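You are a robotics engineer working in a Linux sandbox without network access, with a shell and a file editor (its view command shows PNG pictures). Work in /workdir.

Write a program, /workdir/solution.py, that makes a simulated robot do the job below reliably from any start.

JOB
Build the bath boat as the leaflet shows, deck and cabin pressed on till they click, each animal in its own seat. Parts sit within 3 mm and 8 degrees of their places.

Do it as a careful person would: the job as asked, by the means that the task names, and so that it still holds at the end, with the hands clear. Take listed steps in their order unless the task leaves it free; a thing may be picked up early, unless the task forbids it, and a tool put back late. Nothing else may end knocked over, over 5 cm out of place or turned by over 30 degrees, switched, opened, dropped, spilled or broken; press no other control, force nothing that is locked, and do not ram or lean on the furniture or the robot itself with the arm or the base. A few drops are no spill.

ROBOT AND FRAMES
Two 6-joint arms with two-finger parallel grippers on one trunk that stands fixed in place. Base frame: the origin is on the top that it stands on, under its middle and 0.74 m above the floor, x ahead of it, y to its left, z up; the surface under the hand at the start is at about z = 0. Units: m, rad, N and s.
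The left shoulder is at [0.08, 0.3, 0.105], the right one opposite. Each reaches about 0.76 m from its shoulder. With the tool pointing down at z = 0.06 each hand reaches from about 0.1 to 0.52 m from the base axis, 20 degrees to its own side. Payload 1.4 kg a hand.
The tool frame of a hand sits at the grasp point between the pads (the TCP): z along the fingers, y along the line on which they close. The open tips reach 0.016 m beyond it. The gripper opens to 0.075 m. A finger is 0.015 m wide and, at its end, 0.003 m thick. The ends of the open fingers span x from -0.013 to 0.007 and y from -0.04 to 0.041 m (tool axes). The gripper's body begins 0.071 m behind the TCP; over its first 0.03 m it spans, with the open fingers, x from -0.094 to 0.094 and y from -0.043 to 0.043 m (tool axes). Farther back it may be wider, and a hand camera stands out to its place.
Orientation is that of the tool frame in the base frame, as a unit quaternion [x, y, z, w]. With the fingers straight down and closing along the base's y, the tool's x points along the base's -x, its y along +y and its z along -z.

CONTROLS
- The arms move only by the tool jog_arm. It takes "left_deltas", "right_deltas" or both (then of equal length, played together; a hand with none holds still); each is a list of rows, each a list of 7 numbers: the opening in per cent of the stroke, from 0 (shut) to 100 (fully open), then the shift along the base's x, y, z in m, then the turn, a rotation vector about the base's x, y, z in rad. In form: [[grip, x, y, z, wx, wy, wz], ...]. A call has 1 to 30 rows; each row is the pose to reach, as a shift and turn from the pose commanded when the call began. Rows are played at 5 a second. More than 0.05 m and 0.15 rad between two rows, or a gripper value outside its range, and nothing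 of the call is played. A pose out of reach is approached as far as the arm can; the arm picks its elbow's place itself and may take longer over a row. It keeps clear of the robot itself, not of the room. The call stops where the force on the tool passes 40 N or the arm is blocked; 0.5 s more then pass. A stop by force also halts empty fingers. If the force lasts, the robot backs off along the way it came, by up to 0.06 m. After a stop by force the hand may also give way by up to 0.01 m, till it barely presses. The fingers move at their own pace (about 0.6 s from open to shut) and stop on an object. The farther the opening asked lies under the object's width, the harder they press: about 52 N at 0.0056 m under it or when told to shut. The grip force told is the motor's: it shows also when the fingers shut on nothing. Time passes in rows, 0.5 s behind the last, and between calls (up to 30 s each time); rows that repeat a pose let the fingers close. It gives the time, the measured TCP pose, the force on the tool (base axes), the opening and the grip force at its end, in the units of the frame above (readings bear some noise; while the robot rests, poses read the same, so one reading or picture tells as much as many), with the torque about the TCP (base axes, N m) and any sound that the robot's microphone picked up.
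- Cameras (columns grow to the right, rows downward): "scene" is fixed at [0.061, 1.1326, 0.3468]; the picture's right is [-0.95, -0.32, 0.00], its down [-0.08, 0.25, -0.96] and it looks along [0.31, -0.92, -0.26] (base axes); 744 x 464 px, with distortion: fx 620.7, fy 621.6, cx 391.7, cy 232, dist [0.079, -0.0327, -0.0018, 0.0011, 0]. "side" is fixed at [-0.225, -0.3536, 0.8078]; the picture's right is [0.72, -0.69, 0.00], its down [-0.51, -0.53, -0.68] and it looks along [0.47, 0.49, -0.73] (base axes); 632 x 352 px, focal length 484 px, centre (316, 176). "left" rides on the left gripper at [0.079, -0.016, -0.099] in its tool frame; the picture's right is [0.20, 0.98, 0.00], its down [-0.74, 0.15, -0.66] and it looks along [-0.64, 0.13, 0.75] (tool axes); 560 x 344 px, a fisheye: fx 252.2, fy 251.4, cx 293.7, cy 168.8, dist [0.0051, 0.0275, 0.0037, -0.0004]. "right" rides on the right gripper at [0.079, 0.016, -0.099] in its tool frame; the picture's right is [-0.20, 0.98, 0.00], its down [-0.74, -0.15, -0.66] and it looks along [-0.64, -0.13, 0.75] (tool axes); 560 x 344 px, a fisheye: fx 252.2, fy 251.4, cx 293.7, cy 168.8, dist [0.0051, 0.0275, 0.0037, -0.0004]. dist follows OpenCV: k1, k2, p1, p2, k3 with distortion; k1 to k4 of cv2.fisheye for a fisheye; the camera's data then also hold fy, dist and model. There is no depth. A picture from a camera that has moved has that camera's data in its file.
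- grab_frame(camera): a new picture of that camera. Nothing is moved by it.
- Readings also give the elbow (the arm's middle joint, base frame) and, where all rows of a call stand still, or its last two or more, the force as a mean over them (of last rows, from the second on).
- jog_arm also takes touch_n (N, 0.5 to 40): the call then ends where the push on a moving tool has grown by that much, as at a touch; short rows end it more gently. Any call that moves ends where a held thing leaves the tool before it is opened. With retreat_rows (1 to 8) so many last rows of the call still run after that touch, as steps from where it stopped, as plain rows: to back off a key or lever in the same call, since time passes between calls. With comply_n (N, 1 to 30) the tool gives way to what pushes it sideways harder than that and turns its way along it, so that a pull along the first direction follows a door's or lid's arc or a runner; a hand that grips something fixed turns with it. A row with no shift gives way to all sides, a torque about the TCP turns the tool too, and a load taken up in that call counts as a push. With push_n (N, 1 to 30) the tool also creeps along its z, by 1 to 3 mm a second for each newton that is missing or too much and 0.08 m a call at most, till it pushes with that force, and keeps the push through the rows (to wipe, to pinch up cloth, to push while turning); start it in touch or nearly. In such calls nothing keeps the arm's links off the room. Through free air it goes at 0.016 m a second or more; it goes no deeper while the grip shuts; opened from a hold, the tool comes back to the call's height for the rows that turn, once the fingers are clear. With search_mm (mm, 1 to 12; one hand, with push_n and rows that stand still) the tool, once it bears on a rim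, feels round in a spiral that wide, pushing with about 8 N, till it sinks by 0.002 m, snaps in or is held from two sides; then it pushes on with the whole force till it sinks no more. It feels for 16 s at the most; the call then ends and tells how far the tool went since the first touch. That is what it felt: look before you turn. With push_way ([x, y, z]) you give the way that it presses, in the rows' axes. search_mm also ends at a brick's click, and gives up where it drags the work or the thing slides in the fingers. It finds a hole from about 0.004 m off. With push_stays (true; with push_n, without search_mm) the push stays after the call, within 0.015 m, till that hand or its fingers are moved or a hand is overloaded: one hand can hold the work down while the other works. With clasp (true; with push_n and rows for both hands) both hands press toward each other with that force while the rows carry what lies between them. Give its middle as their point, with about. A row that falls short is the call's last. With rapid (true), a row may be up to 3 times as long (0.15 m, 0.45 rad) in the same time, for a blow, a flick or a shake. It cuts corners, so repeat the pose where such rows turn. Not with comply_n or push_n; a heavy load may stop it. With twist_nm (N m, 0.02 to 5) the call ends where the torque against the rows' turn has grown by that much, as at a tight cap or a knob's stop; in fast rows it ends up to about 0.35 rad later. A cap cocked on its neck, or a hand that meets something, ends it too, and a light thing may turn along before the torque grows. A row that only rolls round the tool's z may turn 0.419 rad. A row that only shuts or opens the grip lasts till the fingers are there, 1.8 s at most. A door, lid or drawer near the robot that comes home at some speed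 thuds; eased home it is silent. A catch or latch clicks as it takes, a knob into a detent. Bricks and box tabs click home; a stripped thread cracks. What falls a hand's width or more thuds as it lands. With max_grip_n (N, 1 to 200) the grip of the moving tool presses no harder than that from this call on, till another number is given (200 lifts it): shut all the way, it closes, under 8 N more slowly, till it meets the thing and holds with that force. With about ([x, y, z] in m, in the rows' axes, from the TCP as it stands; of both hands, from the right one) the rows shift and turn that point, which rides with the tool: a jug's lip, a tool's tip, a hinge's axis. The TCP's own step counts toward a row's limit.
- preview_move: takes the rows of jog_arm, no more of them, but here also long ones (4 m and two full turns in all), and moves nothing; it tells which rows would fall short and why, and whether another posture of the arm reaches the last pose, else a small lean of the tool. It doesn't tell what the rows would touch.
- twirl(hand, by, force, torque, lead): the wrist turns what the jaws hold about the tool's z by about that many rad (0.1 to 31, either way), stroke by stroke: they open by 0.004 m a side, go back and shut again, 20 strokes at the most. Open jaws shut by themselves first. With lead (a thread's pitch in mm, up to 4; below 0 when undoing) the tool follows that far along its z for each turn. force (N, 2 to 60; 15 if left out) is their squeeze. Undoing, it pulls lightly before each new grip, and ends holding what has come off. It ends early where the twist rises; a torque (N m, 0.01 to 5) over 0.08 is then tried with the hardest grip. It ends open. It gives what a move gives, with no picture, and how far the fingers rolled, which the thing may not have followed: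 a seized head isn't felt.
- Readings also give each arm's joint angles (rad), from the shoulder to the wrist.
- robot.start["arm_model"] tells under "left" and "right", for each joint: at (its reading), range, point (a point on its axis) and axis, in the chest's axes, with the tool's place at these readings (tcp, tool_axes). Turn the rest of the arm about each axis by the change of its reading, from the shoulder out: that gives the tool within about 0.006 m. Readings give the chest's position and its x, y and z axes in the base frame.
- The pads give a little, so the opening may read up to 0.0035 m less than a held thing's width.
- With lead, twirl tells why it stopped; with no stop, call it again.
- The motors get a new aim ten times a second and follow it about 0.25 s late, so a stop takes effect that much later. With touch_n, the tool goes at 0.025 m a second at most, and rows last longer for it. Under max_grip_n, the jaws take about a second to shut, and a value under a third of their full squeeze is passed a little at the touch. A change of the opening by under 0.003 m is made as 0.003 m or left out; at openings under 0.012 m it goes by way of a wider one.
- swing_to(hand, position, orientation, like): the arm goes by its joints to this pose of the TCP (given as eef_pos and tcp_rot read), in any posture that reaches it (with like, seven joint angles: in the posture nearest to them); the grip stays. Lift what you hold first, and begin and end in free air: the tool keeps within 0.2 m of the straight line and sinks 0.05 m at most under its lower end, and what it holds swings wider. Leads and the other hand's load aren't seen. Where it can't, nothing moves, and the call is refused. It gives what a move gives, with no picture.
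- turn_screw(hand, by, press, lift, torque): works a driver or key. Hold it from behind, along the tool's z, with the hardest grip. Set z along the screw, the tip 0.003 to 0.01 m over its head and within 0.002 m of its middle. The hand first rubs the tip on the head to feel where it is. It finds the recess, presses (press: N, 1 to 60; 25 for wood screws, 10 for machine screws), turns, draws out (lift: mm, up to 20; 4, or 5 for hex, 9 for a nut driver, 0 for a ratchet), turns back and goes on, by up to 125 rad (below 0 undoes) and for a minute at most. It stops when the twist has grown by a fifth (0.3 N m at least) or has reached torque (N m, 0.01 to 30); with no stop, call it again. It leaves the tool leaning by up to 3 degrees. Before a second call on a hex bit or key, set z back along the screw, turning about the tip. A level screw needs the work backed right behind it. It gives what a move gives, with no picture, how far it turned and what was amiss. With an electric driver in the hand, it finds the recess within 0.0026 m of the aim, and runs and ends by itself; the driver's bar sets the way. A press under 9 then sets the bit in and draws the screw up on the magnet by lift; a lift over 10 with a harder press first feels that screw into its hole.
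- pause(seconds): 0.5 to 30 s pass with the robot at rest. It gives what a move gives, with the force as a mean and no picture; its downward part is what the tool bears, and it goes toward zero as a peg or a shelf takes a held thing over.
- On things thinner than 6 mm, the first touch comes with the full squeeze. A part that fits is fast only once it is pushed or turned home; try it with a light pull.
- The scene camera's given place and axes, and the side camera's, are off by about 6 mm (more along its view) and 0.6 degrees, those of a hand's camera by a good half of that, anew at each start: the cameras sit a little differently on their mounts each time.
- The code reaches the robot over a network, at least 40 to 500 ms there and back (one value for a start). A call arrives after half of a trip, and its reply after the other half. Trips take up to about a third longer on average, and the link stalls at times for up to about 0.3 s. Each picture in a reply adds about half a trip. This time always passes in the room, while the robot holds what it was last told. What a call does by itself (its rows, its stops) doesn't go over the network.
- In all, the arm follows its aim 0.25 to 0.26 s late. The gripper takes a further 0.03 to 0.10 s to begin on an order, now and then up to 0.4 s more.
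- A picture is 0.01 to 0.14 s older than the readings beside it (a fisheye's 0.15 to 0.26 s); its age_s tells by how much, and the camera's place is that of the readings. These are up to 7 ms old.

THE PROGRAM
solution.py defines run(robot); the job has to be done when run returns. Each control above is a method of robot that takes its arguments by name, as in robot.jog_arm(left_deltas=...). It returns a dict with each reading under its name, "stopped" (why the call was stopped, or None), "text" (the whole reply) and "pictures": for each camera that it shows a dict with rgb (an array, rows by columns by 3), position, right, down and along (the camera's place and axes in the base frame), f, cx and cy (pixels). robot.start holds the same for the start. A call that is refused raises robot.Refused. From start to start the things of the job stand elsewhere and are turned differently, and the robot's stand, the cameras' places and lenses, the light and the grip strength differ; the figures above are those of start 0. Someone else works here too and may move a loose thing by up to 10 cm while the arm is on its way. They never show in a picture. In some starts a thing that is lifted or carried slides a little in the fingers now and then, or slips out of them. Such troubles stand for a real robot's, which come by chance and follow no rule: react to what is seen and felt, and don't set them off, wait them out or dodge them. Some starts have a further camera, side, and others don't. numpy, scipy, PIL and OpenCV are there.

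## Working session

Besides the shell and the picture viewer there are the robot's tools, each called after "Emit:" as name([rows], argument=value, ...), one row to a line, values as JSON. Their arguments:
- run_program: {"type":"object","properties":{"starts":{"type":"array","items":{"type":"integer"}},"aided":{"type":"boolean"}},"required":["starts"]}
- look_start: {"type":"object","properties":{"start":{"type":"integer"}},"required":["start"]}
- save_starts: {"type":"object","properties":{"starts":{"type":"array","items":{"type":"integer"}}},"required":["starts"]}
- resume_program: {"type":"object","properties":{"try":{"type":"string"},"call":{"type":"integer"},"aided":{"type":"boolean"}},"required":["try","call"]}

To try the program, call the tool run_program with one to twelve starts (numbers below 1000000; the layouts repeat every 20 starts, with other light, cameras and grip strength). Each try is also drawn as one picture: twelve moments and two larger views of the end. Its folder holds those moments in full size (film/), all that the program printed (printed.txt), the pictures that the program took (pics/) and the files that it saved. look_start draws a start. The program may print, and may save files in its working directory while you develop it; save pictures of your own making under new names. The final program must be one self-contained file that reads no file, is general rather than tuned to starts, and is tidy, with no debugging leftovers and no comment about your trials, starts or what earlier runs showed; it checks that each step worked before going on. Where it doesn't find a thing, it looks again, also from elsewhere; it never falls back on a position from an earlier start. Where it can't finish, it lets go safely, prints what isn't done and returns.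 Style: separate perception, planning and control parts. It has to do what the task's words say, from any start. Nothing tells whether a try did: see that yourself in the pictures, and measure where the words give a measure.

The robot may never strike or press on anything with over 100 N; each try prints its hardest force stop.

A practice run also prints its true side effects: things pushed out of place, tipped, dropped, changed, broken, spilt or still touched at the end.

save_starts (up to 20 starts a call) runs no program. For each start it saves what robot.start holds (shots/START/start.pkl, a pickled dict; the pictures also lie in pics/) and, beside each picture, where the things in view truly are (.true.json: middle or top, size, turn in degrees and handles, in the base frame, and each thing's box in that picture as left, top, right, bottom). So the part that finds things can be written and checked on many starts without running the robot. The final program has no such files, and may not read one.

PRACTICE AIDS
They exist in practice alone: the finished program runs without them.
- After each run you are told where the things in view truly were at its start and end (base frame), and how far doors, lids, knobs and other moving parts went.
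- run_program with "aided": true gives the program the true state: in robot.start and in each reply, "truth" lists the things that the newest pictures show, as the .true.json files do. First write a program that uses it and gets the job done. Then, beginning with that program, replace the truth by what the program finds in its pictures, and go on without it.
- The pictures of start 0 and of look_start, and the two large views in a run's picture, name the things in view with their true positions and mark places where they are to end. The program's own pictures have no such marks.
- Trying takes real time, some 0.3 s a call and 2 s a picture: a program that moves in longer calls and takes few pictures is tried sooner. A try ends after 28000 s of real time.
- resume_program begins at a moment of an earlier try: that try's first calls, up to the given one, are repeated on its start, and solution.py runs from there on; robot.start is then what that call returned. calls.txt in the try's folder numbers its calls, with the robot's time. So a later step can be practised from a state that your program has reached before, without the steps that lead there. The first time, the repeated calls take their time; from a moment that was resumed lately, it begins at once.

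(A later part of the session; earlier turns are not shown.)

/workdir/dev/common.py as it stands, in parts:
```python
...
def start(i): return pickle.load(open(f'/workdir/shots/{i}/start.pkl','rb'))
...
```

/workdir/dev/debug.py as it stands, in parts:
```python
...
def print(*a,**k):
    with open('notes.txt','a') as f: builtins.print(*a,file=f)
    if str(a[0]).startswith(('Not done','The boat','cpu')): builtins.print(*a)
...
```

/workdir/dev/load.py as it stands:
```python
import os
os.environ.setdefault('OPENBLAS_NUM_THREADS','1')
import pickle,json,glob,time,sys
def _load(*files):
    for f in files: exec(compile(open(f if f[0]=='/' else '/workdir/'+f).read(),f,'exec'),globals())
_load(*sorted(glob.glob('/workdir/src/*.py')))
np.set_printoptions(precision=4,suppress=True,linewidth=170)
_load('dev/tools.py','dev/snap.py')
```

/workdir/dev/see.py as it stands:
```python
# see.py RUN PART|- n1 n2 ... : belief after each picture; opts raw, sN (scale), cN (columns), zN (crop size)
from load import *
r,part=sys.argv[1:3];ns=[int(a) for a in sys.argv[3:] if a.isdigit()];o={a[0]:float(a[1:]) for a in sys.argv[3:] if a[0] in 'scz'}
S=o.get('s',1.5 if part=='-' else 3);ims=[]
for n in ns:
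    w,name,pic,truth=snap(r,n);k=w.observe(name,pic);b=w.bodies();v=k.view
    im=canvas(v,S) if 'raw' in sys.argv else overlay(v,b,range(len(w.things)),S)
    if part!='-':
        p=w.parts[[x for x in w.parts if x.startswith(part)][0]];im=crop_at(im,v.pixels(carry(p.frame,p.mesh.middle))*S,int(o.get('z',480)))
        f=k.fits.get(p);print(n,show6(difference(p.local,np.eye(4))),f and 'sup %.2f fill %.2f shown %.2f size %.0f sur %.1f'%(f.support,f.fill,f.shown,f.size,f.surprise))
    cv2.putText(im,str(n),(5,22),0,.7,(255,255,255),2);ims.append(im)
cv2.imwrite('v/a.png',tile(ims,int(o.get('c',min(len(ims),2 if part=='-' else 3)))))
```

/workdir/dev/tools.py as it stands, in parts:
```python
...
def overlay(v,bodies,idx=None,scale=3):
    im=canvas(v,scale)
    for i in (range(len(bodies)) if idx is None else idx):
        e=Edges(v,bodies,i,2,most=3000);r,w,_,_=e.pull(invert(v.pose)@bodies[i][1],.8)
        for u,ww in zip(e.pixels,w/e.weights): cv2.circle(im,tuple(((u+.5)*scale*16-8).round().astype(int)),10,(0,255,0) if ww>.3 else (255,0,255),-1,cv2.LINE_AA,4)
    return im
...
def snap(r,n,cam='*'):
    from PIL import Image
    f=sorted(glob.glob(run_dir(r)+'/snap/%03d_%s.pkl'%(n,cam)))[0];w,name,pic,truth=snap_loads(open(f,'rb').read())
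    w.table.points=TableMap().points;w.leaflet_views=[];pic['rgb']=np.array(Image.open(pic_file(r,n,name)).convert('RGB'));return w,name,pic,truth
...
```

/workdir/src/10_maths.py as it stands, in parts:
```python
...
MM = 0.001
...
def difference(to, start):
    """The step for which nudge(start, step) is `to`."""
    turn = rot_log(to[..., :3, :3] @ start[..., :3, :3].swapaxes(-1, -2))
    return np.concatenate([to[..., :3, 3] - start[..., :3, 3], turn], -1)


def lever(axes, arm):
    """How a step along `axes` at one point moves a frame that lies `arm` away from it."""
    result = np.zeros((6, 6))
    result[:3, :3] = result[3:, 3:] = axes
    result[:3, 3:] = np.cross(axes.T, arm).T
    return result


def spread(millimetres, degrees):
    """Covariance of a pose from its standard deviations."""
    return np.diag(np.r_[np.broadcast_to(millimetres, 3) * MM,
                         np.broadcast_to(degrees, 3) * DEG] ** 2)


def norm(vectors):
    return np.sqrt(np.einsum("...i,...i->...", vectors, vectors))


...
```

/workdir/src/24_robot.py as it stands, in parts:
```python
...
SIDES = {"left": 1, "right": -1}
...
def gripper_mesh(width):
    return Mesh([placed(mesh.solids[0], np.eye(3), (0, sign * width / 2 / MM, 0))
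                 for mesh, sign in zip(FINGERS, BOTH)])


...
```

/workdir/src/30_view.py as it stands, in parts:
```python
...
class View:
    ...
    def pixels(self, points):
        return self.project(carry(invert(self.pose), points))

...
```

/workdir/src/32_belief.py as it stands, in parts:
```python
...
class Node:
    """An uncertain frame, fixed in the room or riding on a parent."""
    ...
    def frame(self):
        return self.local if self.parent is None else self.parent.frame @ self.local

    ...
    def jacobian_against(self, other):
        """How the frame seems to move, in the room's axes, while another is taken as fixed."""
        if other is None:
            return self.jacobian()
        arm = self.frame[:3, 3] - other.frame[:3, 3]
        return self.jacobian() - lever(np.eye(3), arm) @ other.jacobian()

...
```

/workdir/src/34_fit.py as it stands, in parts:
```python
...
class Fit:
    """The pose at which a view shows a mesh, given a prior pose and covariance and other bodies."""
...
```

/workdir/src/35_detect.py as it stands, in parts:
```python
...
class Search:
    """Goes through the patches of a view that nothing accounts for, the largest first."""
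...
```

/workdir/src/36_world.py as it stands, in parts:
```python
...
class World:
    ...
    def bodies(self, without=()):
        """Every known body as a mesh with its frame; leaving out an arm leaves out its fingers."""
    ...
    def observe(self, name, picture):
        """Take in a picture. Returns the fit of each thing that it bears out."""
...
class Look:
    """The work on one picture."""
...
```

```bash
cd /workdir/dev && cat snap.py; sed -n 1,200p ../src/30_view.py
```

```text
import pickle, io, time, sys, os
def _named():
    d={'D:'+x.name:x for x in STEPS+[LEAFLET]}
    d.update({'M:'+x.name:x.mesh for x in STEPS+[LEAFLET]})
    return d
class _P(pickle.Pickler):
    names={id(v):k for k,v in _named().items()}
    def persistent_id(s,o):
        if isinstance(o,View): return 'V'
        if isinstance(o,type) and o.__name__ in globals() and globals()[o.__name__] is o and o.__module__==World.__module__: return 'C:'+o.__name__
        return s.names.get(id(o))
class _U(pickle.Unpickler):
    def persistent_load(s,k):
        return None if k=='V' else globals()[k[2:]] if k[0]=='C' else _named()[k]
def snap_dumps(o):
    b=io.BytesIO();_P(b).dump(o);return __import__('zlib').compress(b.getvalue(),1)
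def snap_loads(b): return _U(io.BytesIO(__import__('zlib').decompress(b))).load()
# ======================================================================================
# Perception: pictures, colours and edges
# ======================================================================================


def colour_features(colour):
    """Two chromaticities and the log brightness of colours given relative to the table's."""
    total = colour.sum(-1) + 0.06
    return np.stack([(colour[..., 0] - colour[..., 1]) / total,
                     (colour[..., 2] - colour[..., 1]) / total, np.log(total / 3)], -1)


def colour_misfit(features, paint):
    """Squared Mahalanobis distance of colour features from a paint."""
    gap = features - PAINT_MEAN[paint]
    return np.einsum("...i,...ij,...j->...", gap, PAINT_SHARPNESS[paint], gap)


def paint_gains(features):
    """For each paint, how much a colour speaks for it (up to 1) or for something else (to -1)."""
    f = features.reshape(-1, 3).T.astype(np.float32)
    terms = np.r_[(f[:, None] * f).reshape(9, -1), f, np.ones_like(f[:1])]
    towards = np.einsum("pij,pj->pi", PAINT_SHARPNESS, PAINT_MEAN)
    factors = np.c_[PAINT_SHARPNESS.reshape(-1, 9), -2 * towards, np.sum(towards * PAINT_MEAN, 1)]
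    tail = 1 / (1 + factors.astype(np.float32) @ terms / 5)
    height = np.sqrt(np.linalg.det(PAINT_SHARPNESS))[:, None].astype(np.float32)
    density = height * np.square(np.square(tail))
    other = density[TABLE] + ANY_COLOUR
    gains = (density - other) / (density + other)
    gains[TABLE] = (density[TABLE] - ANY_COLOUR) / other
    return gains.reshape(-1, *features.shape[:-1])


class View:
    """One picture with its lens and the pose that its camera is believed to have had."""

    def __init__(self, picture):
        self.rgb = np.asarray(picture["rgb"], np.float32)
        self.height, self.width = self.rgb.shape[:2]
        self.fisheye = picture.get("model") == "fisheye"
        self.focal = np.array([picture["f"], picture.get("fy", picture["f"])], float)
        self.centre = np.array([picture["cx"], picture["cy"]], float)
        self.bend = np.array(picture.get("dist", np.zeros(5)), float)
        axes = np.array([picture["right"], picture["down"], picture["along"]], float).T
        self.pose = pose(Rotation.from_matrix(axes).as_matrix(), picture["position"])
        self.colour = self.rgb / 128

    def _gains(self):
        features = colour_features(cv2.GaussianBlur(self.colour, (3, 3), 0.6))
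        gains = paint_gains(features)
        detail = np.abs(features - cv2.GaussianBlur(features, (0, 0), 3)) @ np.float32([3, 3, 1]) > 0.17
        busy = cv2.GaussianBlur(detail.astype(np.float32), (0, 0), 8)
        gains[PRINT] = np.minimum(np.clip(12 * busy - 1, -1, 1), -gains[TABLE])
        gains[MIRROR] = np.clip(-0.1 - features[..., 2], -0.2, 0.3)
        return gains

    def gains(self, paints, pixels):
        return self._gains[paints, pixels[..., 1], pixels[..., 0]]

    def project(self, points):
        """Pixels of points given in the camera's frame."""
        k = self.bend
        if self.fisheye:
            off_axis = norm(points[..., :2]) + 1e-12
            angle = np.arctan2(off_axis, points[..., 2])
            a2 = angle * angle
            scale = angle * (1 + a2 * (k[0] + a2 * (k[1] + a2 * (k[2] + a2 * k[3])))) / off_axis
            return points[..., :2] * scale[..., None] * self.focal + self.centre
        depth = np.maximum(points[..., 2], 0.8 * norm(points[..., :2]) + 1e-9)
        x, y = points[..., 0] / depth, points[..., 1] / depth
        r2 = x * x + y * y
        scale = 1 + r2 * (k[0] + r2 * (k[1] + r2 * k[4]))
        flat = np.stack([x * scale + 2 * k[2] * x * y + k[3] * (r2 + 2 * x * x),
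                         y * scale + 2 * k[3] * x * y + k[2] * (r2 + 2 * y * y)], -1)
        return flat * self.focal + self.centre

    def rays(self, pixels):
        """Unit rays through pixels, in the camera's frame."""
        flat = (np.asarray(pixels, float) - self.centre) / self.focal
        for _ in range(6):
            if self.fisheye:
                angle = norm(flat)[..., None]
                rays = np.concatenate([flat * np.sinc(angle / np.pi), np.cos(angle)], -1)
            else:
                rays = unit(np.concatenate([flat, np.ones_like(flat[..., :1])], -1))
            flat = flat + 0.85 * (pixels - self.project(rays)) / self.focal
        return rays

    def shows(self, pixels, border=2):
        inside = np.all((pixels > border) & (pixels < [self.width - 1 - border,
                                                       self.height - 1 - border]), -1)
        return inside & (norm(pixels - self.centre) < (LENS_CIRCLE if self.fisheye else 1e4))

    def pixels(self, points):
        return self.project(carry(invert(self.pose), points))

    def sample(self, pixels, image=None):
        image = self.colour if image is None else image
        grid = pixels.reshape(-1, pixels.shape[-2], 2).astype(np.float32)
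        values = cv2.remap(image, grid, None, cv2.INTER_LINEAR, borderMode=cv2.BORDER_REPLICATE)
        return values.reshape(pixels.shape[:-1] + image.shape[2:])


def cast_scene(bodies, eye, rays):
    """Distance, paint and index of the first of the (mesh, pose) bodies along each ray."""
    depth, paint = np.full(len(rays), np.inf), np.full(len(rays), TABLE)
    owner = np.full(len(rays), -1)
    for index, (mesh, frame) in enumerate(bodies):
        far, met = mesh.cast((eye - frame[:3, 3]) @ frame[:3, :3], rays @ frame[:3, :3])
        nearer = far < depth
        depth[nearer], paint[nearer], owner[nearer] = far[nearer], met[nearer], index
    return depth, paint, owner


class Edges:
    """The edges that one body should show in a view, and the likely matches of each."""

    def __init__(self, view, bodies, index, reach, most=500):
        mesh, frame = bodies[index]
        self.view = view
        in_camera = invert(view.pose) @ frame
        chosen = mesh.outline_samples(invert(in_camera)[:3, 3])
        points = carry(in_camera, mesh.edge_points[chosen])
        pixels = view.project(points)
        along = view.project(points + mesh.edge_ways[chosen] @ in_camera[:3, :3].T) - pixels
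        keep = np.flatnonzero(view.shows(pixels, 4) & (norm(along) > 0.3))
        thinning = max(len(keep) / most, 1)
        keep = keep[np.arange(0, len(keep) - 0.5, thinning).astype(int)]
        chosen, points, pixels, along = chosen[keep], points[keep], pixels[keep], along[keep]
        across = unit(along) @ [[0, 1], [-1, 0]]
        keep, paints = self._visible(bodies, index, points, pixels, across)
        self.chosen, self.pixels, self.across = chosen[keep], pixels[keep], across[keep]
        self.points, self.paints = mesh.edge_points[self.chosen], paints[keep]
        self.weights = np.minimum(norm(along[keep]) * thinning, 6) / 4
        self._match(reach)

    def _visible(self, bodies, index, points, pixels, across):
        beside = pixels[:, None] + across[:, None] * np.array([-0.7, 0.7, -2.5, 2.5])[:, None]
        rays = self.view.rays(beside.reshape(-1, 2)) @ self.view.pose[:3, :3].T
        depth, paint, owner = (a.reshape(-1, 4)
                               for a in cast_scene(bodies, self.view.pose[:3, 3], rays))
        distance = norm(points)[:, None]
        behind, slack = depth - distance, 0.012 * distance + 0.5 * MM
        own = (owner == index) & (np.abs(behind) < 3 * slack)
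        covered = (behind < -slack) & ((owner != index) | (behind < -3 * slack))
        flush = (paint[:, 0] == paint[:, 1]) & np.all(behind[:, :2] < -0.3 * slack, 1)
        keep = own[:, :2].any(1) & ~covered[:, :2].any(1) & ~flush
        keep &= ~np.any(covered[:, 2:] & (owner[:, 2:] != index), 1)
        return keep, paint[:, :2]

    def _match(self, reach):
        """Up to three candidate offsets across each edge, with their plausibility."""
        count = len(self.points)
        self.offsets, self.scores = np.zeros((count, 3)), np.zeros((count, 3))
        if count == 0:
            return
        steps = np.arange(-2 * math.ceil(reach) - 4, 2 * math.ceil(reach) + 5) / 2
        along = self.across @ [[0, 1], [-1, 0]]
        line = self.pixels[:, None] + self.across[:, None] * steps[:, None]
        profile = sum(self.view.sample(line + along[:, None] * k) for k in (-1.2, 0, 1.2)) / 3
        slope = norm(ndimage.correlate1d(profile, [-0.25, -0.5, -0.5, 0, 0.5, 0.5, 0.25], 1))
        below, peak, above = slope[:, 3:-5], slope[:, 4:-4], slope[:, 5:-3]
        row, at = np.nonzero((peak > below) & (peak >= above) & (peak > 0.025))
        below, peak, above = below[row, at], peak[row, at], above[row, at]
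        offset = steps[at + 4] + 0.25 * (above - below) / (2 * peak - below - above)
        seen = colour_features(np.stack([profile[row, at], profile[row, at + 8]], 1))
        paints = self.paints[row]
        likeness = 1 / (1 + colour_misfit(seen, paints) / 60)
        likeness = np.where(paints == TABLE, np.maximum(likeness, 0.5), likeness).prod(1)
        expected = (PAINT_MEAN[paints[:, 1]] - PAINT_MEAN[paints[:, 0]]) * [1, 1, 0.1]
        change = (seen[:, 1] - seen[:, 0]) * [1, 1, 0.1]
        agreement = np.sum(change * expected, 1) / (np.sum(expected ** 2, 1) + 1e-9)
        agreement = np.where(paints[:, 0] == paints[:, 1], 0.6, np.clip(1.6 * agreement, 0, 1))
        agreement = np.where(np.any(paints == MIRROR, 1), 0.7, agreement)
        score, offsets = np.zeros((2, count, len(steps)))
        score[row, at] = agreement ** 2 * likeness * peak ** 2 / (peak ** 2 + 0.08 ** 2)
        offsets[row, at] = offset
        best = np.argsort(-score * np.exp(-0.5 * (np.roll(steps, -4) / reach) ** 2), 1)[:, :3]
        self.offsets = np.take_along_axis(offsets, best, 1)
        self.scores = np.take_along_axis(score, best, 1)

    def pull(self, in_camera, spread):
        """Residuals (px), their weights, and their gradients by each point in the camera."""
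        points = carry(in_camera, self.points)
        probes = self.view.project(points[:, None] + np.r_[np.zeros((1, 3)), np.eye(3) * 1e-6])
        moved = np.sum((probes - self.pixels[:, None]) * self.across[:, None], 2)
        gaps = self.offsets - moved[:, :1]
        belief = self.scores * np.exp(-0.5 * (gaps / spread) ** 2)
        total = belief.sum(1)
        residuals = np.sum(belief * gaps, 1) / (total + 1e-12)
        weights = self.weights * total / (total + 0.08) * np.sqrt(self.scores.max(1))
        return residuals, weights, (moved[:, 1:] - moved[:, :1]) * 1e6, points

    def support(self, in_camera):
        """The share of the expected edges that the picture bears out."""
        return self.pull(in_camera, 0.8)[1].sum() / (self.weights.sum() + 1e-9)
```

```bash
cd /workdir/dev && grep -n "^def snap\b\|^def snap(" -A14 tools.py | head -40; grep -n "def snaps" -A3 tools.py; cat > t64.py <<'E'
# finger fits afresh: single start against several starts
from load import *
import load;load.note=lambda *a:0
out={}
for d in sorted(glob.glob('/workdir/runs/02[23]*/log.pkl')):
    r=d.split('/')[3]
    for cam in SIDES:
        rows=[]
        for f in sorted(glob.glob('/workdir/runs/%s/snap/*_%s.pkl'%(r,cam)))[:6]:
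            n=int(os.path.basename(f)[:3])
            w,name,pic,truth=snap(r,n) if n else snap(r,n,cam)
            c=w.cameras[cam];arm=w.arms[cam]
            if arm.held: continue
            kept=c.local.copy()
            c.local=c.mount.copy();k=Look(w,c,pic)
            J=Node.jacobian_against(arm,c)[:,c.span];pr=J@spread(3.5,0.35)@J.T
            ax=lever(arm.frame[:3,:3].T,np.zeros(3));oth=w.bodies([arm]);m=gripper_mesh(round(arm.width,4))
            t=time.time()
            fits=[Fit(k.view,oth,m,arm.frame,pr) for _ in range(2)]+[Fit(k.view,oth,m,arm.frame,pr,arm.frame,(9,6,4,3,2))]
            fits+=[Fit(k.view,oth,m,arm.frame,pr,fits[0].frame,(9,6,4,3,2))]
            rows.append([(x.support,(ax@x.step)[:3]/MM) for x in fits])
        allf=[x for row in rows for x in row];allf.sort(key=lambda x:-x[0]);cons=np.median([x[1] for x in allf[:8]],0)
        print(r[4:],cam[0],cons.round(1),'kept %.1f'%norm(difference(kept,c.mount)[:3]/MM+cons),' | '.join(' '.join('%d:%.1f'%(s*100,norm(v-cons)) for s,v in row) for row in rows))
E
time python3 t64.py
```

```text
58:def snap(r,n,cam='*'):
59-    from PIL import Image
60-    f=sorted(glob.glob(run_dir(r)+'/snap/%03d_%s.pkl'%(n,cam)))[0];w,name,pic,truth=snap_loads(open(f,'rb').read())
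61-    w.table.points=TableMap().points;w.leaflet_views=[];pic['rgb']=np.array(Image.open(pic_file(r,n,name)).convert('RGB'));return w,name,pic,truth
62-def snaps(r): return sorted({int(os.path.basename(f).split('_')[0]) for f in glob.glob(run_dir(r)+'/snap/*.pkl')})
63-def crop_at(im,uv,size):
64-    x,y=np.clip((np.array(uv)-size/2).astype(int),0,[im.shape[1]-size,im.shape[0]-size]);return im[y:y+size,x:x+size].copy()
65-def pic_file(r,n,name):
66-    if n==0: return run_dir(r)+'/pics/000_%s.png'%name
67-    fs=sorted(glob.glob(run_dir(r)+'/pics/*.png'),key=lambda f:int(os.path.basename(f).split('_')[0]))
68-    ns=[k for k in snaps(r) if k];return fs[len(fs)-len(ns)+ns.index(n)]
69-def note(*a): print('   ',*a,flush=True)
70-def gap_list(w,arm,q,room=None,n=4):
71-    room=room or Room.as_it_is(w,arm);names={id(t.mesh):t.name for t in w.things};out=[]
72-    links=arm.links_at(q[None]);hand=carry(links[:,6],room.hand[:,:3]);sets={'hand':(hand,room.hand[:,3])}
62:def snaps(r): return sorted({int(os.path.basename(f).split('_')[0]) for f in glob.glob(run_dir(r)+'/snap/*.pkl')})
63-def crop_at(im,uv,size):
64-    x,y=np.clip((np.array(uv)-size/2).astype(int),0,[im.shape[1]-size,im.shape[0]-size]);return im[y:y+size,x:x+size].copy()
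65-def pic_file(r,n,name):
start61 l [-1.2  0.1  2.3] kept 0.7 46:0.2 46:0.2 39:0.0 46:0.2 | 55:0.0 55:0.0 55:0.0 55:0.0 | 64:0.0 63:0.0 63:0.0 63:0.0
start61 r [-1.  -1.3  1.6] kept 0.7 51:0.1 51:0.1 51:0.1 51:0.1 | 40:0.2 40:0.2 40:0.2 40:0.2 | 54:0.1 54:0.1 54:0.1 54:0.1 | 42:0.1 42:0.1 46:0.1 46:0.1 | 56:0.1 56:0.1 56:0.1 56:0.1 | 48:0.0 48:0.0 48:0.0 48:0.0
start62 l [ 5.8 -3.5 -5.9] kept 0.6 49:0.0 31:8.0 49:0.0 49:0.0 | 28:7.8 48:0.4 48:0.3 48:0.3 | 41:1.0 41:1.0 41:1.0 42:3.8 | 39:0.7 39:0.7 39:0.7 39:3.8 | 33:0.9 33:0.8 33:0.8 34:1.3
start62 r [-2.   1.5  4.7] kept 0.2 44:0.2 45:0.2 44:0.2 44:0.2 | 52:0.0 51:0.0 51:0.0 51:0.0 | 43:2.1 43:2.1 41:4.6 41:1.7 | 32:2.3 41:0.9 40:4.9 40:1.5 | 42:1.7 42:1.5 42:4.4 44:0.2
start63 l [-5.5 -3.1 -1.7] kept 1.0 49:1.0 49:1.0 49:1.0 49:1.0 | 55:1.2 55:1.2 55:1.2 55:1.2 | 63:1.0 63:1.0 63:1.0 63:1.0 | 59:1.0 59:1.0 59:1.0 59:1.0 | 59:1.2 59:1.2 59:1.2 59:1.2 | 50:1.3 45:1.0 50:1.2 50:1.2
start63 r [ 0.2 -0.5 -0.3] kept 0.1 44:0.1 44:0.1 44:0.1 44:0.1 | 53:0.1 53:0.1 53:0.1 53:0.1
start65 l [ 5.2  1.2 -3.6] kept 0.7 55:0.3 55:0.3 54:0.3 55:0.3 | 46:0.3 46:0.3 46:0.3 46:0.3 | 42:0.2 42:0.2 42:0.2 42:0.2 | 33:0.3 33:0.3 33:0.3 31:4.0
start65 r [-2.1  1.9 -5.7] kept 1.0 52:0.8 52:0.8 52:0.8 52:0.8 | 61:0.5 61:0.5 61:0.5 61:0.5 | 56:0.7 56:0.7 56:0.7 56:0.7 | 52:0.7 52:0.7 52:0.7 52:0.7 | 40:0.4 40:0.4 40:0.4 40:0.4 | 59:0.7 59:0.5 59:0.6 59:0.7
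start71 l [ 3.   4.2 -0.9] kept 0.7 53:0.0 53:0.0 53:0.0 53:0.0 | 46:0.1 46:0.1 46:0.3 46:0.3 | 49:0.0 49:0.0 49:0.0 49:0.0 | 40:0.1 40:0.2 40:0.3 40:0.2 | 49:3.6 49:3.6 49:3.6 49:3.6 | 45:3.7 45:3.7 45:3.7 46:3.7
start71 r [-8.5 -2.8  7.8] kept 1.7 51:0.4 51:0.4 51:0.4 51:0.4 | 55:0.1 55:0.1 55:0.2 55:0.2 | 64:0.3 64:0.3 62:0.3 62:0.3 | 51:0.2 50:0.2 50:0.2 50:0.2 | 62:0.3 62:0.3 62:0.3 62:0.3 | 62:0.3 62:0.3 61:0.3 62:0.3
start77 l [1.8 0.6 0.5] kept 0.1 46:0.1 46:0.1 46:0.1 46:0.1 | 59:0.1 59:0.0 59:0.1 59:0.1 | 50:0.1 50:0.1 50:0.1 50:0.1 | 40:0.1 22:7.2 40:0.1 40:0.1 | 48:0.1 48:0.1 48:0.1 48:0.1 | 43:0.0 43:0.0 43:0.0 43:0.0
start77 r [ 2.9 -0.5 -3.9] kept 0.8 44:0.5 44:0.5 44:0.5 43:3.2 | 46:0.1 46:0.0 46:0.1 46:0.1 | 46:0.1 46:0.1 45:0.1 45:0.1 | 30:7.0 29:6.3 48:0.1 48:0.1 | 45:0.2 45:0.2 45:0.2 45:0.2 | 44:0.1 44:0.1 44:0.1 44:0.1
start66 l [ 3.1  4.2 -1.8] kept 0.7 53:0.0 53:0.0 53:0.0 53:0.1 | 58:0.0 58:0.0 58:0.0 58:0.0 | 44:0.1 44:0.1 44:0.1 44:0.1 | 43:0.1 43:0.1 43:0.1 43:0.1 | 53:0.0 53:0.1 53:0.0 53:0.0 | 32:3.7 31:1.5 30:1.1 31:3.7
start66 r [ 1.4  0.1 -1.3] kept 2.1 42:1.9 42:1.9 42:2.0 42:2.0 | 56:2.1 56:2.1 56:2.1 56:2.1 | 35:1.7 35:1.7 35:1.5 35:1.5 | 52:0.4 52:0.5 55:2.1 55:2.1 | 52:1.1 52:0.6 54:2.1 54:2.1 | 50:0.1 50:0.1 51:2.2 51:2.2
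start67 l [0.3 1.7 2. ] kept 0.8 59:0.0 59:0.0 59:0.0 59:0.0 | 43:0.5 44:0.3 43:0.5 43:0.6 | 60:0.0 60:0.0 60:0.0 60:0.0 | 51:0.1 51:0.1 51:0.1 51:0.1 | 29:4.3 31:2.5 42:0.1 42:0.1 | 42:0.3 43:4.2 43:4.1 43:4.1
start67 r [ 0.9 -1.5  1.5] kept 0.9 44:0.3 43:0.4 43:0.4 43:0.3 | 45:0.6 45:0.6 45:0.6 45:0.6 | 54:0.3 54:0.3 54:0.3 54:0.3 | 44:2.5 46:0.5 44:2.6 44:2.6 | 55:0.0 55:0.0 55:0.1 55:0.1 | 56:0.1 55:0.0 55:0.1 55:0.1
start72 l [ 2.7 -2.7 -5.1] kept 0.8 31:4.2 31:4.1 41:0.1 41:0.1 | 23:1.6 44:0.1 44:0.1 44:0.1 | 28:2.1 52:0.2 56:0.1 56:0.1 | 19:4.1 28:0.9 43:0.1 43:0.1 | 19:4.8 28:1.1 38:0.2 38:0.2 | 55:0.0 55:0.0 55:0.0 55:0.0
start72 r [ 4.9  6.3 -3.6] kept 0.3 50:0.0 51:0.0 27:9.2 51:0.0 | 31:4.3 54:0.3 32:9.4 54:0.2 | 28:8.5 47:0.6 28:8.7 49:0.1 | 26:8.5 26:8.5 26:11.1 51:0.2 | 51:0.0 24:5.9 24:12.0 51:0.2 | 47:0.4 47:0.4 20:8.7 47:0.2
start73 l [ 7.2 -2.1 -7.3] kept 0.7 47:0.2 47:0.4 48:0.1 48:0.1 | 44:0.6 45:0.2 47:0.1 47:0.1 | 53:0.2 28:7.9 55:0.1 55:0.1 | 42:0.8 42:0.3 42:1.1 41:4.3 | 41:0.6 41:0.6 41:1.1 42:4.5 | 36:0.4 37:0.3 37:1.0 37:1.1
start73 r [-1.   0.3 -1.1] kept 1.1 54:1.3 54:1.3 54:1.3 54:1.3 | 51:2.5 51:2.5 51:2.5 51:2.5 | 50:2.5 50:2.5 59:0.4 50:2.5 | 56:0.2 56:0.2 48:2.5 55:0.1 | 47:2.5 47:2.5 55:0.4 47:2.5 | 58:0.0 58:0.0 58:0.0 58:0.0
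start74 l [-4.6  3.6  1.8] kept 0.5 62:0.1 62:0.1 62:0.1 62:0.1 | 50:0.1 50:0.1 50:0.1 50:0.1 | 67:0.1 67:0.1 67:0.1 67:0.1 | 50:1.9 50:1.9 50:1.9 50:1.9 | 45:2.0 45:2.0 45:2.0 44:2.0 | 53:1.6 53:1.6 53:1.5 53:1.5
start74 r [ 0.7  5.1 -3.2] kept 1.0 43:0.2 43:0.2 43:0.2 41:5.0 | 32:9.4 50:0.2 50:0.2 50:0.2 | 47:0.1 31:9.0 47:0.1 47:0.1 | 28:11.6 43:0.2 43:0.1 28:11.1 | 48:0.2 48:0.2 48:0.2 48:0.2 | 53:0.1 53:0.1 54:0.1 53:0.1
start75 l [ 2.2 -4.8 -1.4] kept 0.4 49:0.2 49:0.2 49:0.2 49:0.2 | 50:0.1 50:0.1 50:0.1 50:0.1 | 55:0.1 55:0.1 55:0.1 55:0.1 | 45:0.7 45:0.7 45:0.8 44:3.1 | 42:1.2 43:0.6 42:3.2 42:3.2 | 39:0.4 39:0.4 38:3.5 38:3.5
start75 r [  2.6   1.3 -11.3] kept 0.4 49:0.1 49:0.1 49:0.1 49:0.1 | 54:0.1 54:0.1 54:0.1 54:0.1 | 48:0.2 48:0.2 48:0.2 48:0.2 | 48:0.2 48:0.1 48:0.2 48:0.1 | 48:0.1 48:0.1 48:0.1 48:0.1 | 47:0.2 47:0.2 47:0.3 47:0.3
start76 l [-0.9 -0.3 -1. ] kept 1.3 58:0.2 58:0.2 61:0.2 61:0.2 | 59:0.2 59:0.2 62:0.3 62:0.3 | 61:0.2 61:0.2 61:0.2 61:0.2 | 60:0.1 60:0.1 60:0.1 60:0.1 | 54:0.2 54:0.2 54:0.2 54:0.2 | 53:0.2 51:0.2 49:0.1 49:0.1
start76 r [ 2.6  0.8 -0.2] kept 0.8 47:0.2 47:0.2 47:0.2 47:0.2 | 53:0.1 53:0.1 53:0.1 53:0.1 | 54:0.1 54:0.1 54:0.1 54:0.1 | 49:0.2 49:0.2 49:0.2 49:0.2 | 48:1.0 48:1.0 49:3.7 49:3.6 | 48:0.7 48:0.7 49:3.6 49:3.6
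start97 l [ 0.9 -0.7 -1.9] kept 8.8 36:8.7 45:0.2 46:0.2 45:0.2 | 56:0.1 56:0.1 56:0.1 56:0.1 | 53:0.1 53:0.1 53:0.1 53:0.1 | 27:7.4 41:0.1 41:0.1 41:0.1 | 28:1.6 34:0.3 41:0.2 41:0.2 | 38:0.2 25:7.6 43:0.3 43:0.3
start97 r [ 2.8 -0.3 -0. ] kept 0.3 45:0.1 45:0.3 45:0.3 45:0.1 | 41:0.2 41:0.2 41:2.9 41:2.9 | 51:0.1 51:0.1 51:0.1 51:0.1 | 55:0.1 55:0.1 55:0.1 55:0.1 | 31:2.0 8:8.7 36:0.1 36:0.1 | 41:0.1 41:0.1 41:0.1 41:0.1
real	0m57.684s
user	0m54.608s
sys	0m0.805s
```

```bash
cd /workdir/dev && cat > t65.py <<'E'
from load import *
import load;load.note=lambda *a:0
old=Look._adopt
def ad(s,thing,fit):
    print('adopt',thing.name,(fit.frame[:3,3]/MM).round(),'sup %.2f fill %.2f shown %.2f size %.0f'%(fit.support,fit.fill,fit.shown,fit.size));old(s,thing,fit);print('   ->',(thing.frame[:3,3]/MM).round())
Look._adopt=ad
oe=Search._explain
def ex(s,patch,rivals):
    f=oe(s,patch,rivals);print('patch',patch.sum(),s.backdrop.pixels[patch].mean(0).round(),f and ((f.start[:3,3]/MM).round(),(f.frame[:3,3]/MM).round()));return f
Search._explain=ex
for i in range(3):
    w,name,pic,truth=snap('023_start97',0,'right');k=w.observe(name,pic);print()
cv2.imwrite('v/a.png',overlay(k.view,w.bodies(),range(len(w.things)),2))
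E
python3 t65.py | grep -v "None$" | head -70
```

```text
patch 259 [443.  95.] (array([ 344., -147.,    0.]), array([ 345., -144.,   -5.]))
adopt cabin [ 345. -144.   -5.] sup 0.56 fill 0.64 shown 1.00 size 2421
   -> [ 359. -139.    0.]
patch 245 [546. 126.] (array([463., 119.,   0.]), array([459., 121.,  -3.]))
patch 154 [518. 209.] (array([683., 149.,   0.]), array([693., 156.,  -4.]))
adopt deck [693. 156.  -4.] sup 0.49 fill 1.00 shown 1.00 size 926
   -> [699. 155.  -0.]
patch 123 [503. 160.] (array([482., -14.,   0.]), array([482., -17.,   0.]))
adopt wheel [482. -17.   0.] sup 0.50 fill 0.77 shown 1.00 size 996
   -> [480. -17.   0.]
patch 78 [470. 144.] (array([430., -92.,   0.]), array([429., -94.,   0.]))
adopt fox [429. -94.   0.] sup 0.47 fill 0.63 shown 1.00 size 607
   -> [428. -94.   0.]
patch 64 [427.  15.] (array([ 279., -163.,    0.]), array([ 280., -163.,    0.]))
adopt aft funnel [ 280. -163.    0.] sup 0.60 fill 0.54 shown 1.00 size 693
   -> [ 280. -164.    0.]
patch 40 [425.  11.] (array([ 279., -163.,    0.]), array([ 280., -164.,    0.]))
patch 37 [504. 145.] (array([478., -14.,   0.]), array([478., -16.,   0.]))
patch 21 [504. 205.] (array([634.,  92.,   0.]), array([636.,  94.,   0.]))
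patch 20 [460. 133.] (array([430., -94.,   0.]), array([428., -95.,  -0.]))
patch 7 [526. 193.] (array([683., 151.,   0.]), array([691., 159.,   0.]))
patch 7 [526. 193.] (array([677., 145.,   0.]), array([691., 159.,  -0.]))
patch 7 [526. 193.] (array([629.,  95.,   0.]), array([634., 103.,  -0.]))
patch 7 [526. 193.] (array([683., 151.,   0.]), array([690., 158.,   0.]))
patch 7 [526. 193.] (array([683., 148.,  -0.]), array([687., 154.,   1.]))

patch 259 [443.  95.] (array([ 337., -147.,    0.]), array([ 337., -144.,   -9.]))
adopt cabin [ 337. -144.   -9.] sup 0.55 fill 0.64 shown 1.00 size 2413
   -> [ 357. -137.   -0.]
patch 245 [546. 126.] (array([455., 124.,   0.]), array([454., 126.,  -3.]))
patch 154 [518. 209.] (array([677., 156.,  -0.]), array([687., 164.,  -5.]))
adopt deck [687. 164.  -5.] sup 0.49 fill 1.00 shown 1.00 size 921
   -> [695. 163.  -0.]
patch 123 [503. 160.] (array([480., -11.,   0.]), array([480., -13.,   1.]))
adopt wheel [480. -13.   1.] sup 0.50 fill 0.82 shown 1.00 size 971
   -> [476. -12.   0.]
patch 94 [540. 113.] (array([396., 153.,   0.]), array([413., 153.,   1.]))
patch 94 [540. 113.] (array([450., 134.,   0.]), array([451., 125.,  -0.]))
patch 94 [540. 113.] (array([453., 130.,   0.]), array([453., 127.,  -0.]))
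patch 94 [540. 113.] (array([417., 145.,   0.]), array([423., 149.,   0.]))
patch 94 [540. 113.] (array([395., 154.,   0.]), array([395., 157.,   0.]))
patch 94 [540. 113.] (array([416., 146.,   0.]), array([429., 148.,   1.]))
patch 94 [540. 113.] (array([454., 131.,   0.]), array([455., 128.,   0.]))
patch 94 [540. 113.] (array([397., 153.,   0.]), array([419., 151.,   1.]))
patch 94 [540. 113.] (array([408., 149.,   0.]), array([409., 149.,   0.]))
patch 79 [501. 155.] (array([474., -12.,  -0.]), array([476., -12.,   0.]))
patch 78 [470. 144.] (array([428., -88.,   0.]), array([427., -91.,   0.]))
adopt fox [427. -91.   0.] sup 0.47 fill 0.63 shown 1.00 size 603
   -> [426. -91.   0.]
patch 64 [427.  15.] (array([ 278., -164.,    0.]), array([ 279., -164.,    0.]))
adopt aft funnel [ 279. -164.    0.] sup 0.59 fill 0.66 shown 1.00 size 643
   -> [ 279. -165.    0.]
patch 56 [426.  13.] (array([ 278., -165.,    0.]), array([ 279., -165.,    0.]))
adopt fore funnel [ 279. -165.    0.] sup 0.57 fill 0.54 shown 0.79 size 536
   -> [ 279. -166.    0.]
patch 53 [504. 148.] (array([471., -11.,   0.]), array([473., -11.,   0.]))
patch 53 [425.  13.] (array([ 278., -165.,    0.]), array([ 279., -166.,    0.]))
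patch 53 [425.  13.] (array([ 279., -166.,    0.]), array([ 279., -166.,    0.]))
patch 53 [425.  13.] (array([ 278., -166.,    0.]), array([ 279., -166.,    0.]))

patch 259 [443.  95.] (array([ 348., -145.,    0.]), array([ 347., -143.,   -6.]))
adopt cabin [ 347. -143.   -6.] sup 0.55 fill 0.72 shown 1.00 size 2344
   -> [ 359. -138.   -0.]
patch 245 [546. 126.] (array([462., 121.,   0.]), array([460., 122.,  -3.]))
patch 154 [518. 209.] (array([683., 148.,   0.]), array([693., 156.,  -5.]))
adopt deck [693. 156.  -5.] sup 0.49 fill 1.00 shown 1.00 size 926
   -> [699. 157.  -0.]
patch 123 [503. 160.] (array([481., -14.,   0.]), array([483., -16.,   0.]))
adopt wheel [483. -16.   0.] sup 0.50 fill 0.78 shown 1.00 size 994
   -> [480. -15.   0.]
```

```bash
cd /workdir/dev && python3 see.py 023_start74 hull 66 68 70 76 88 94 raw s2 z560 c3 | head; cat ../src/28_palette.py; sed -n 1,140p ../src/20_mesh.py
```

```text
66 [327.8 325.8 0.1 | -0.1 0.1 -105.8] sup 0.43 fill 0.85 shown 0.66 size 8208 sur 25.9
    recovered lion [-3.4 0.8 -0.1 | -0.1 -0.0 0.4]
68 [328.4 325.5 0.1 | -0.1 0.1 -105.4] sup 0.39 fill 0.74 shown 0.75 size 13820 sur 5.6
    recovered deck [-4.7 0.6 -0.1 | -0.0 -0.1 2.1]
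70 [326.9 324.0 0.1 | -0.1 0.1 -105.0] sup 0.38 fill 0.87 shown 0.90 size 15238 sur 18.5
76 [330.6 325.3 0.1 | -0.1 0.1 -105.6] sup 0.43 fill 0.66 shown 0.75 size 4127 sur 5.1
88 [330.5 324.0 0.0 | -0.1 0.1 -105.4] sup 0.33 fill 0.52 shown 0.44 size 5933 sur 10.7
94 [330.9 324.2 0.0 | -0.0 0.1 -105.5] sup 0.31 fill 0.44 shown 0.77 size 9437 sur 4.9
# ======================================================================================
# Models: the paints, relative to the colour of the table
# ======================================================================================

PAINTS = np.array([  # mean and spread of the three colour features, and their correlations
    (0.001, 0.000, -0.12, 0.007, 0.005, 0.21, 0.00, 0.00, 0.00),  # table
    (0.445, -0.023, -0.93, 0.105, 0.016, 0.30, -0.65, -0.15, -0.10),  # red
    (0.049, -0.038, 0.10, 0.009, 0.007, 0.25, -0.35, 0.00, 0.10),  # white
    (0.140, -0.242, -0.45, 0.024, 0.046, 0.33, -0.80, -0.40, 0.45),  # yellow
    (0.112, -0.230, -0.28, 0.014, 0.030, 0.28, -0.55, 0.00, 0.10),  # lemon
    (0.169, -0.197, -0.43, 0.017, 0.024, 0.27, -0.65, 0.30, -0.15),  # ochre
    (0.290, -0.104, -0.78, 0.040, 0.028, 0.28, -0.50, 0.00, 0.20),  # brown
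    (0.330, -0.117, -0.50, 0.055, 0.024, 0.31, -0.20, -0.30, -0.20),  # orange
    (-0.195, -0.250, -0.58, 0.038, 0.040, 0.28, 0.85, 0.30, 0.10),  # green
    (-0.124, 0.192, -0.98, 0.035, 0.046, 0.37, -0.80, 0.40, -0.50),  # blue
    (0.115, 0.170, -0.95, 0.032, 0.052, 0.52, 0.25, 0.00, -0.20),  # purple
    (0.035, -0.015, -1.35, 0.038, 0.017, 0.38, -0.10, -0.20, 0.00),  # black
    (0.036, -0.026, -0.08, 0.012, 0.008, 0.38, -0.50, 0.00, 0.00),  # steel
    (-0.015, 0.003, -0.25, 0.016, 0.010, 0.26, -0.20, 0.10, -0.10),  # glass
    (0.052, -0.045, 0.05, 0.016, 0.014, 0.30, -0.35, 0.00, 0.10),  # printed paper
    (0.020, -0.005, -0.55, 0.100, 0.050, 0.40, 0.00, 0.00, 0.00),  # steel that mirrors the ground
])
PAINT_MEAN = PAINTS[:, :3]
PAINT_SHARPNESS = np.linalg.inv([np.array([(1, a, b), (a, 1, c), (b, c, 1)]) * np.outer(spreads, spreads)
                                 for *spreads, a, b, c in PAINTS[:, 3:]])
ANY_COLOUR = 12.0  # the likelihood of a colour that belongs to none of the paints
LENS_CIRCLE = 292  # px; a fisheye picture is black beyond it

# ======================================================================================
# Models: meshes
# ======================================================================================

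(TABLE, RED, WHITE, YELLOW, LEMON, OCHRE, BROWN, ORANGE, GREEN, BLUE, PURPLE, BLACK, STEEL,
 GLASS, PRINT, MIRROR) = range(16)
VIEWPOINTS = sphere_points(110)
INNER_POINTS, OUTER_POINTS = 96, 32
FIELD_MARGIN = 12


def loft(rings, paint, tube=False):
    """A solid skinned over a stack of outlines (mm); a tube joins its last to its first."""
    rings = np.array(rings, float)
    if tube:
        rings = np.concatenate([rings, rings[:1]])
    else:
        ends = rings[[0, -1]].mean(1, keepdims=True) * np.ones_like(rings[:2])
        rings = np.concatenate([ends[:1], rings, ends[1:]])
    index = np.arange(rings[..., 0].size).reshape(rings.shape[:2])
    a, b = index[:-1], np.roll(index[:-1], -1, 1)
    c, d = np.roll(index[1:], -1, 1), index[1:]
    faces = np.stack([np.stack([a, b, c], -1), np.stack([a, c, d], -1)], 2).reshape(-1, 3)
    return rings.reshape(-1, 3), faces, np.repeat(np.broadcast_to(paint, a.shape).ravel(), 2)


def at_height(outline, z):
    return np.c_[outline, np.full(len(outline), z)]


def rectangle(x0, x1, y0, y1):
    return np.array([(x0, y0), (x1, y0), (x1, y1), (x0, y1)], float)


def centred(length, width, x=0.0):
    return rectangle(x - length / 2, x + length / 2, -width / 2, width / 2)


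def mirrored(half):
    """The whole of an outline of which the port half is given from stern to bow."""
    half = np.array(half, float)
    return np.concatenate([half * [1, -1], half[::-1]])


def inset(outline, distance):
    inward = unit(np.roll(outline, -1, 0) - outline) @ [[0, 1], [-1, 0]]
    before = np.roll(inward, 1, 0)
    return outline + distance * (inward + before) / (1 + np.sum(inward * before, 1))[:, None]


def prism(outline, z0, z1, paint):
    """An upright solid on any simple anticlockwise outline."""
    outline = np.array(outline, float)
    count = len(outline)
    left, cap = list(range(count)), []
    while len(left) > 2:
        for k in range(len(left)):
            ear = [left[k - 2], left[k - 1], left[k]]
            inward = (np.roll(outline[ear], -1, 0) - outline[ear]) @ [[0, 1], [-1, 0]]
            depth = np.sum((outline[left, None] - outline[ear]) * inward, 2)
            if depth[k, 0] > 1e-6 and np.sum(depth.min(1) > -1e-6) == 3:
                cap.append(ear)
                left.remove(ear[1])
                break
    a, b, cap = np.arange(count), np.roll(np.arange(count), -1), np.array(cap)
    faces = np.concatenate([cap[:, ::-1], cap + count, np.c_[a, b, b + count],
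                            np.c_[a, b + count, a + count]])
    corners = np.concatenate([at_height(outline, z0), at_height(outline, z1)])
    return corners, faces, np.full(len(faces), paint)


def hollow(outer, inner, z0, z1, paint):
    return loft([at_height(outer, z0), at_height(outer, z1), at_height(inner, z1),
                 at_height(inner, z0)], paint, tube=True)


def lathe(profile, paint, at=(0, 0, 0), sides=20, tube=False):
    """A solid of revolution from (radius, height) pairs."""
    angles = np.arange(sides) * 2 * np.pi / sides
    circle = np.c_[np.cos(angles), np.sin(angles)]
    return loft([at_height(circle * r, z) + at for r, z in profile], paint, tube)


def torus(radius, thickness, paint, sides=24, rounds=12):
    angles = np.arange(rounds) * 2 * np.pi / rounds
    profile = np.c_[radius + thickness * np.cos(angles), thickness * np.sin(angles)]
    return lathe(profile, paint, sides=sides, tube=True)


def ball(centre, radii, paint, sides=16):
    angles = np.linspace(0, np.pi, sides // 2 + 1)[1:-1]
    corners, faces, paints = lathe(np.c_[np.sin(angles), -np.cos(angles)], paint, sides=sides)
    corners[:sides, 2], corners[-sides:, 2] = -1, 1
    return corners * radii + centre, faces, paints


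def placed(solid, rotation, position=(0, 0, 0)):
    return solid[0] @ rotation.T + position, solid[1], solid[2]


def upended(solid, position=(0, 0, 0)):
    """A solid drawn in the x-y plane, stood up into the x-z plane."""
    return placed(solid, rot_x(np.pi / 2), position)


def rod(start, end, radii, paint, sides=8):
    way = np.subtract(end, start).astype(float)
    solid = lathe([(radii[0], 0), (radii[1], norm(way))], paint, sides=sides)
    return placed(solid, turn_onto(UP, way), start)


class Mesh:
    """A painted triangle mesh. Its `vague` solids fill space but promise no edges."""

    def __init__(self, solids, vague=(), spacing=2.0):
        self.solids, self.vague = list(solids), list(vague)
        corners, faces, paints, definite = [], [], [], []
        for index, (points, triangles, paint) in enumerate([*solids, *vague]):
            _, first, same = np.unique(points.round(4) + 0.0, axis=0, return_index=True,
                                       return_inverse=True)
            triangles = first[same.ravel()][triangles]
            real = np.all(triangles != np.roll(triangles, 1, 1), 1)
            triangles = triangles[real]
            if np.linalg.det(points[triangles] - points.mean(0)).sum() < 0:
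                triangles = triangles[:, ::-1]
            faces.append(triangles + sum(map(len, corners)))
            corners.append(points * MM)
            paints.append(paint[real])
            definite += [index < len(solids)] * len(triangles)
        self.corners, self.faces = np.concatenate(corners), np.concatenate(faces)
        self.paints = np.concatenate(paints)
        a, b, c = self.corners[self.faces].transpose(1, 0, 2)
        across = np.cross(b - a, c - a)
        self.normals, self.areas = unit(across), norm(across) / 2
        self.levels = np.sum(self.normals * a, 1)
        self.low, self.high = self.corners.min(0), self.corners.max(0)
        self.middle = (self.low + self.high) / 2
        self.radius = norm(self.corners - self.middle).max()
        self._sample_edges(spacing * MM, np.array(definite))
```

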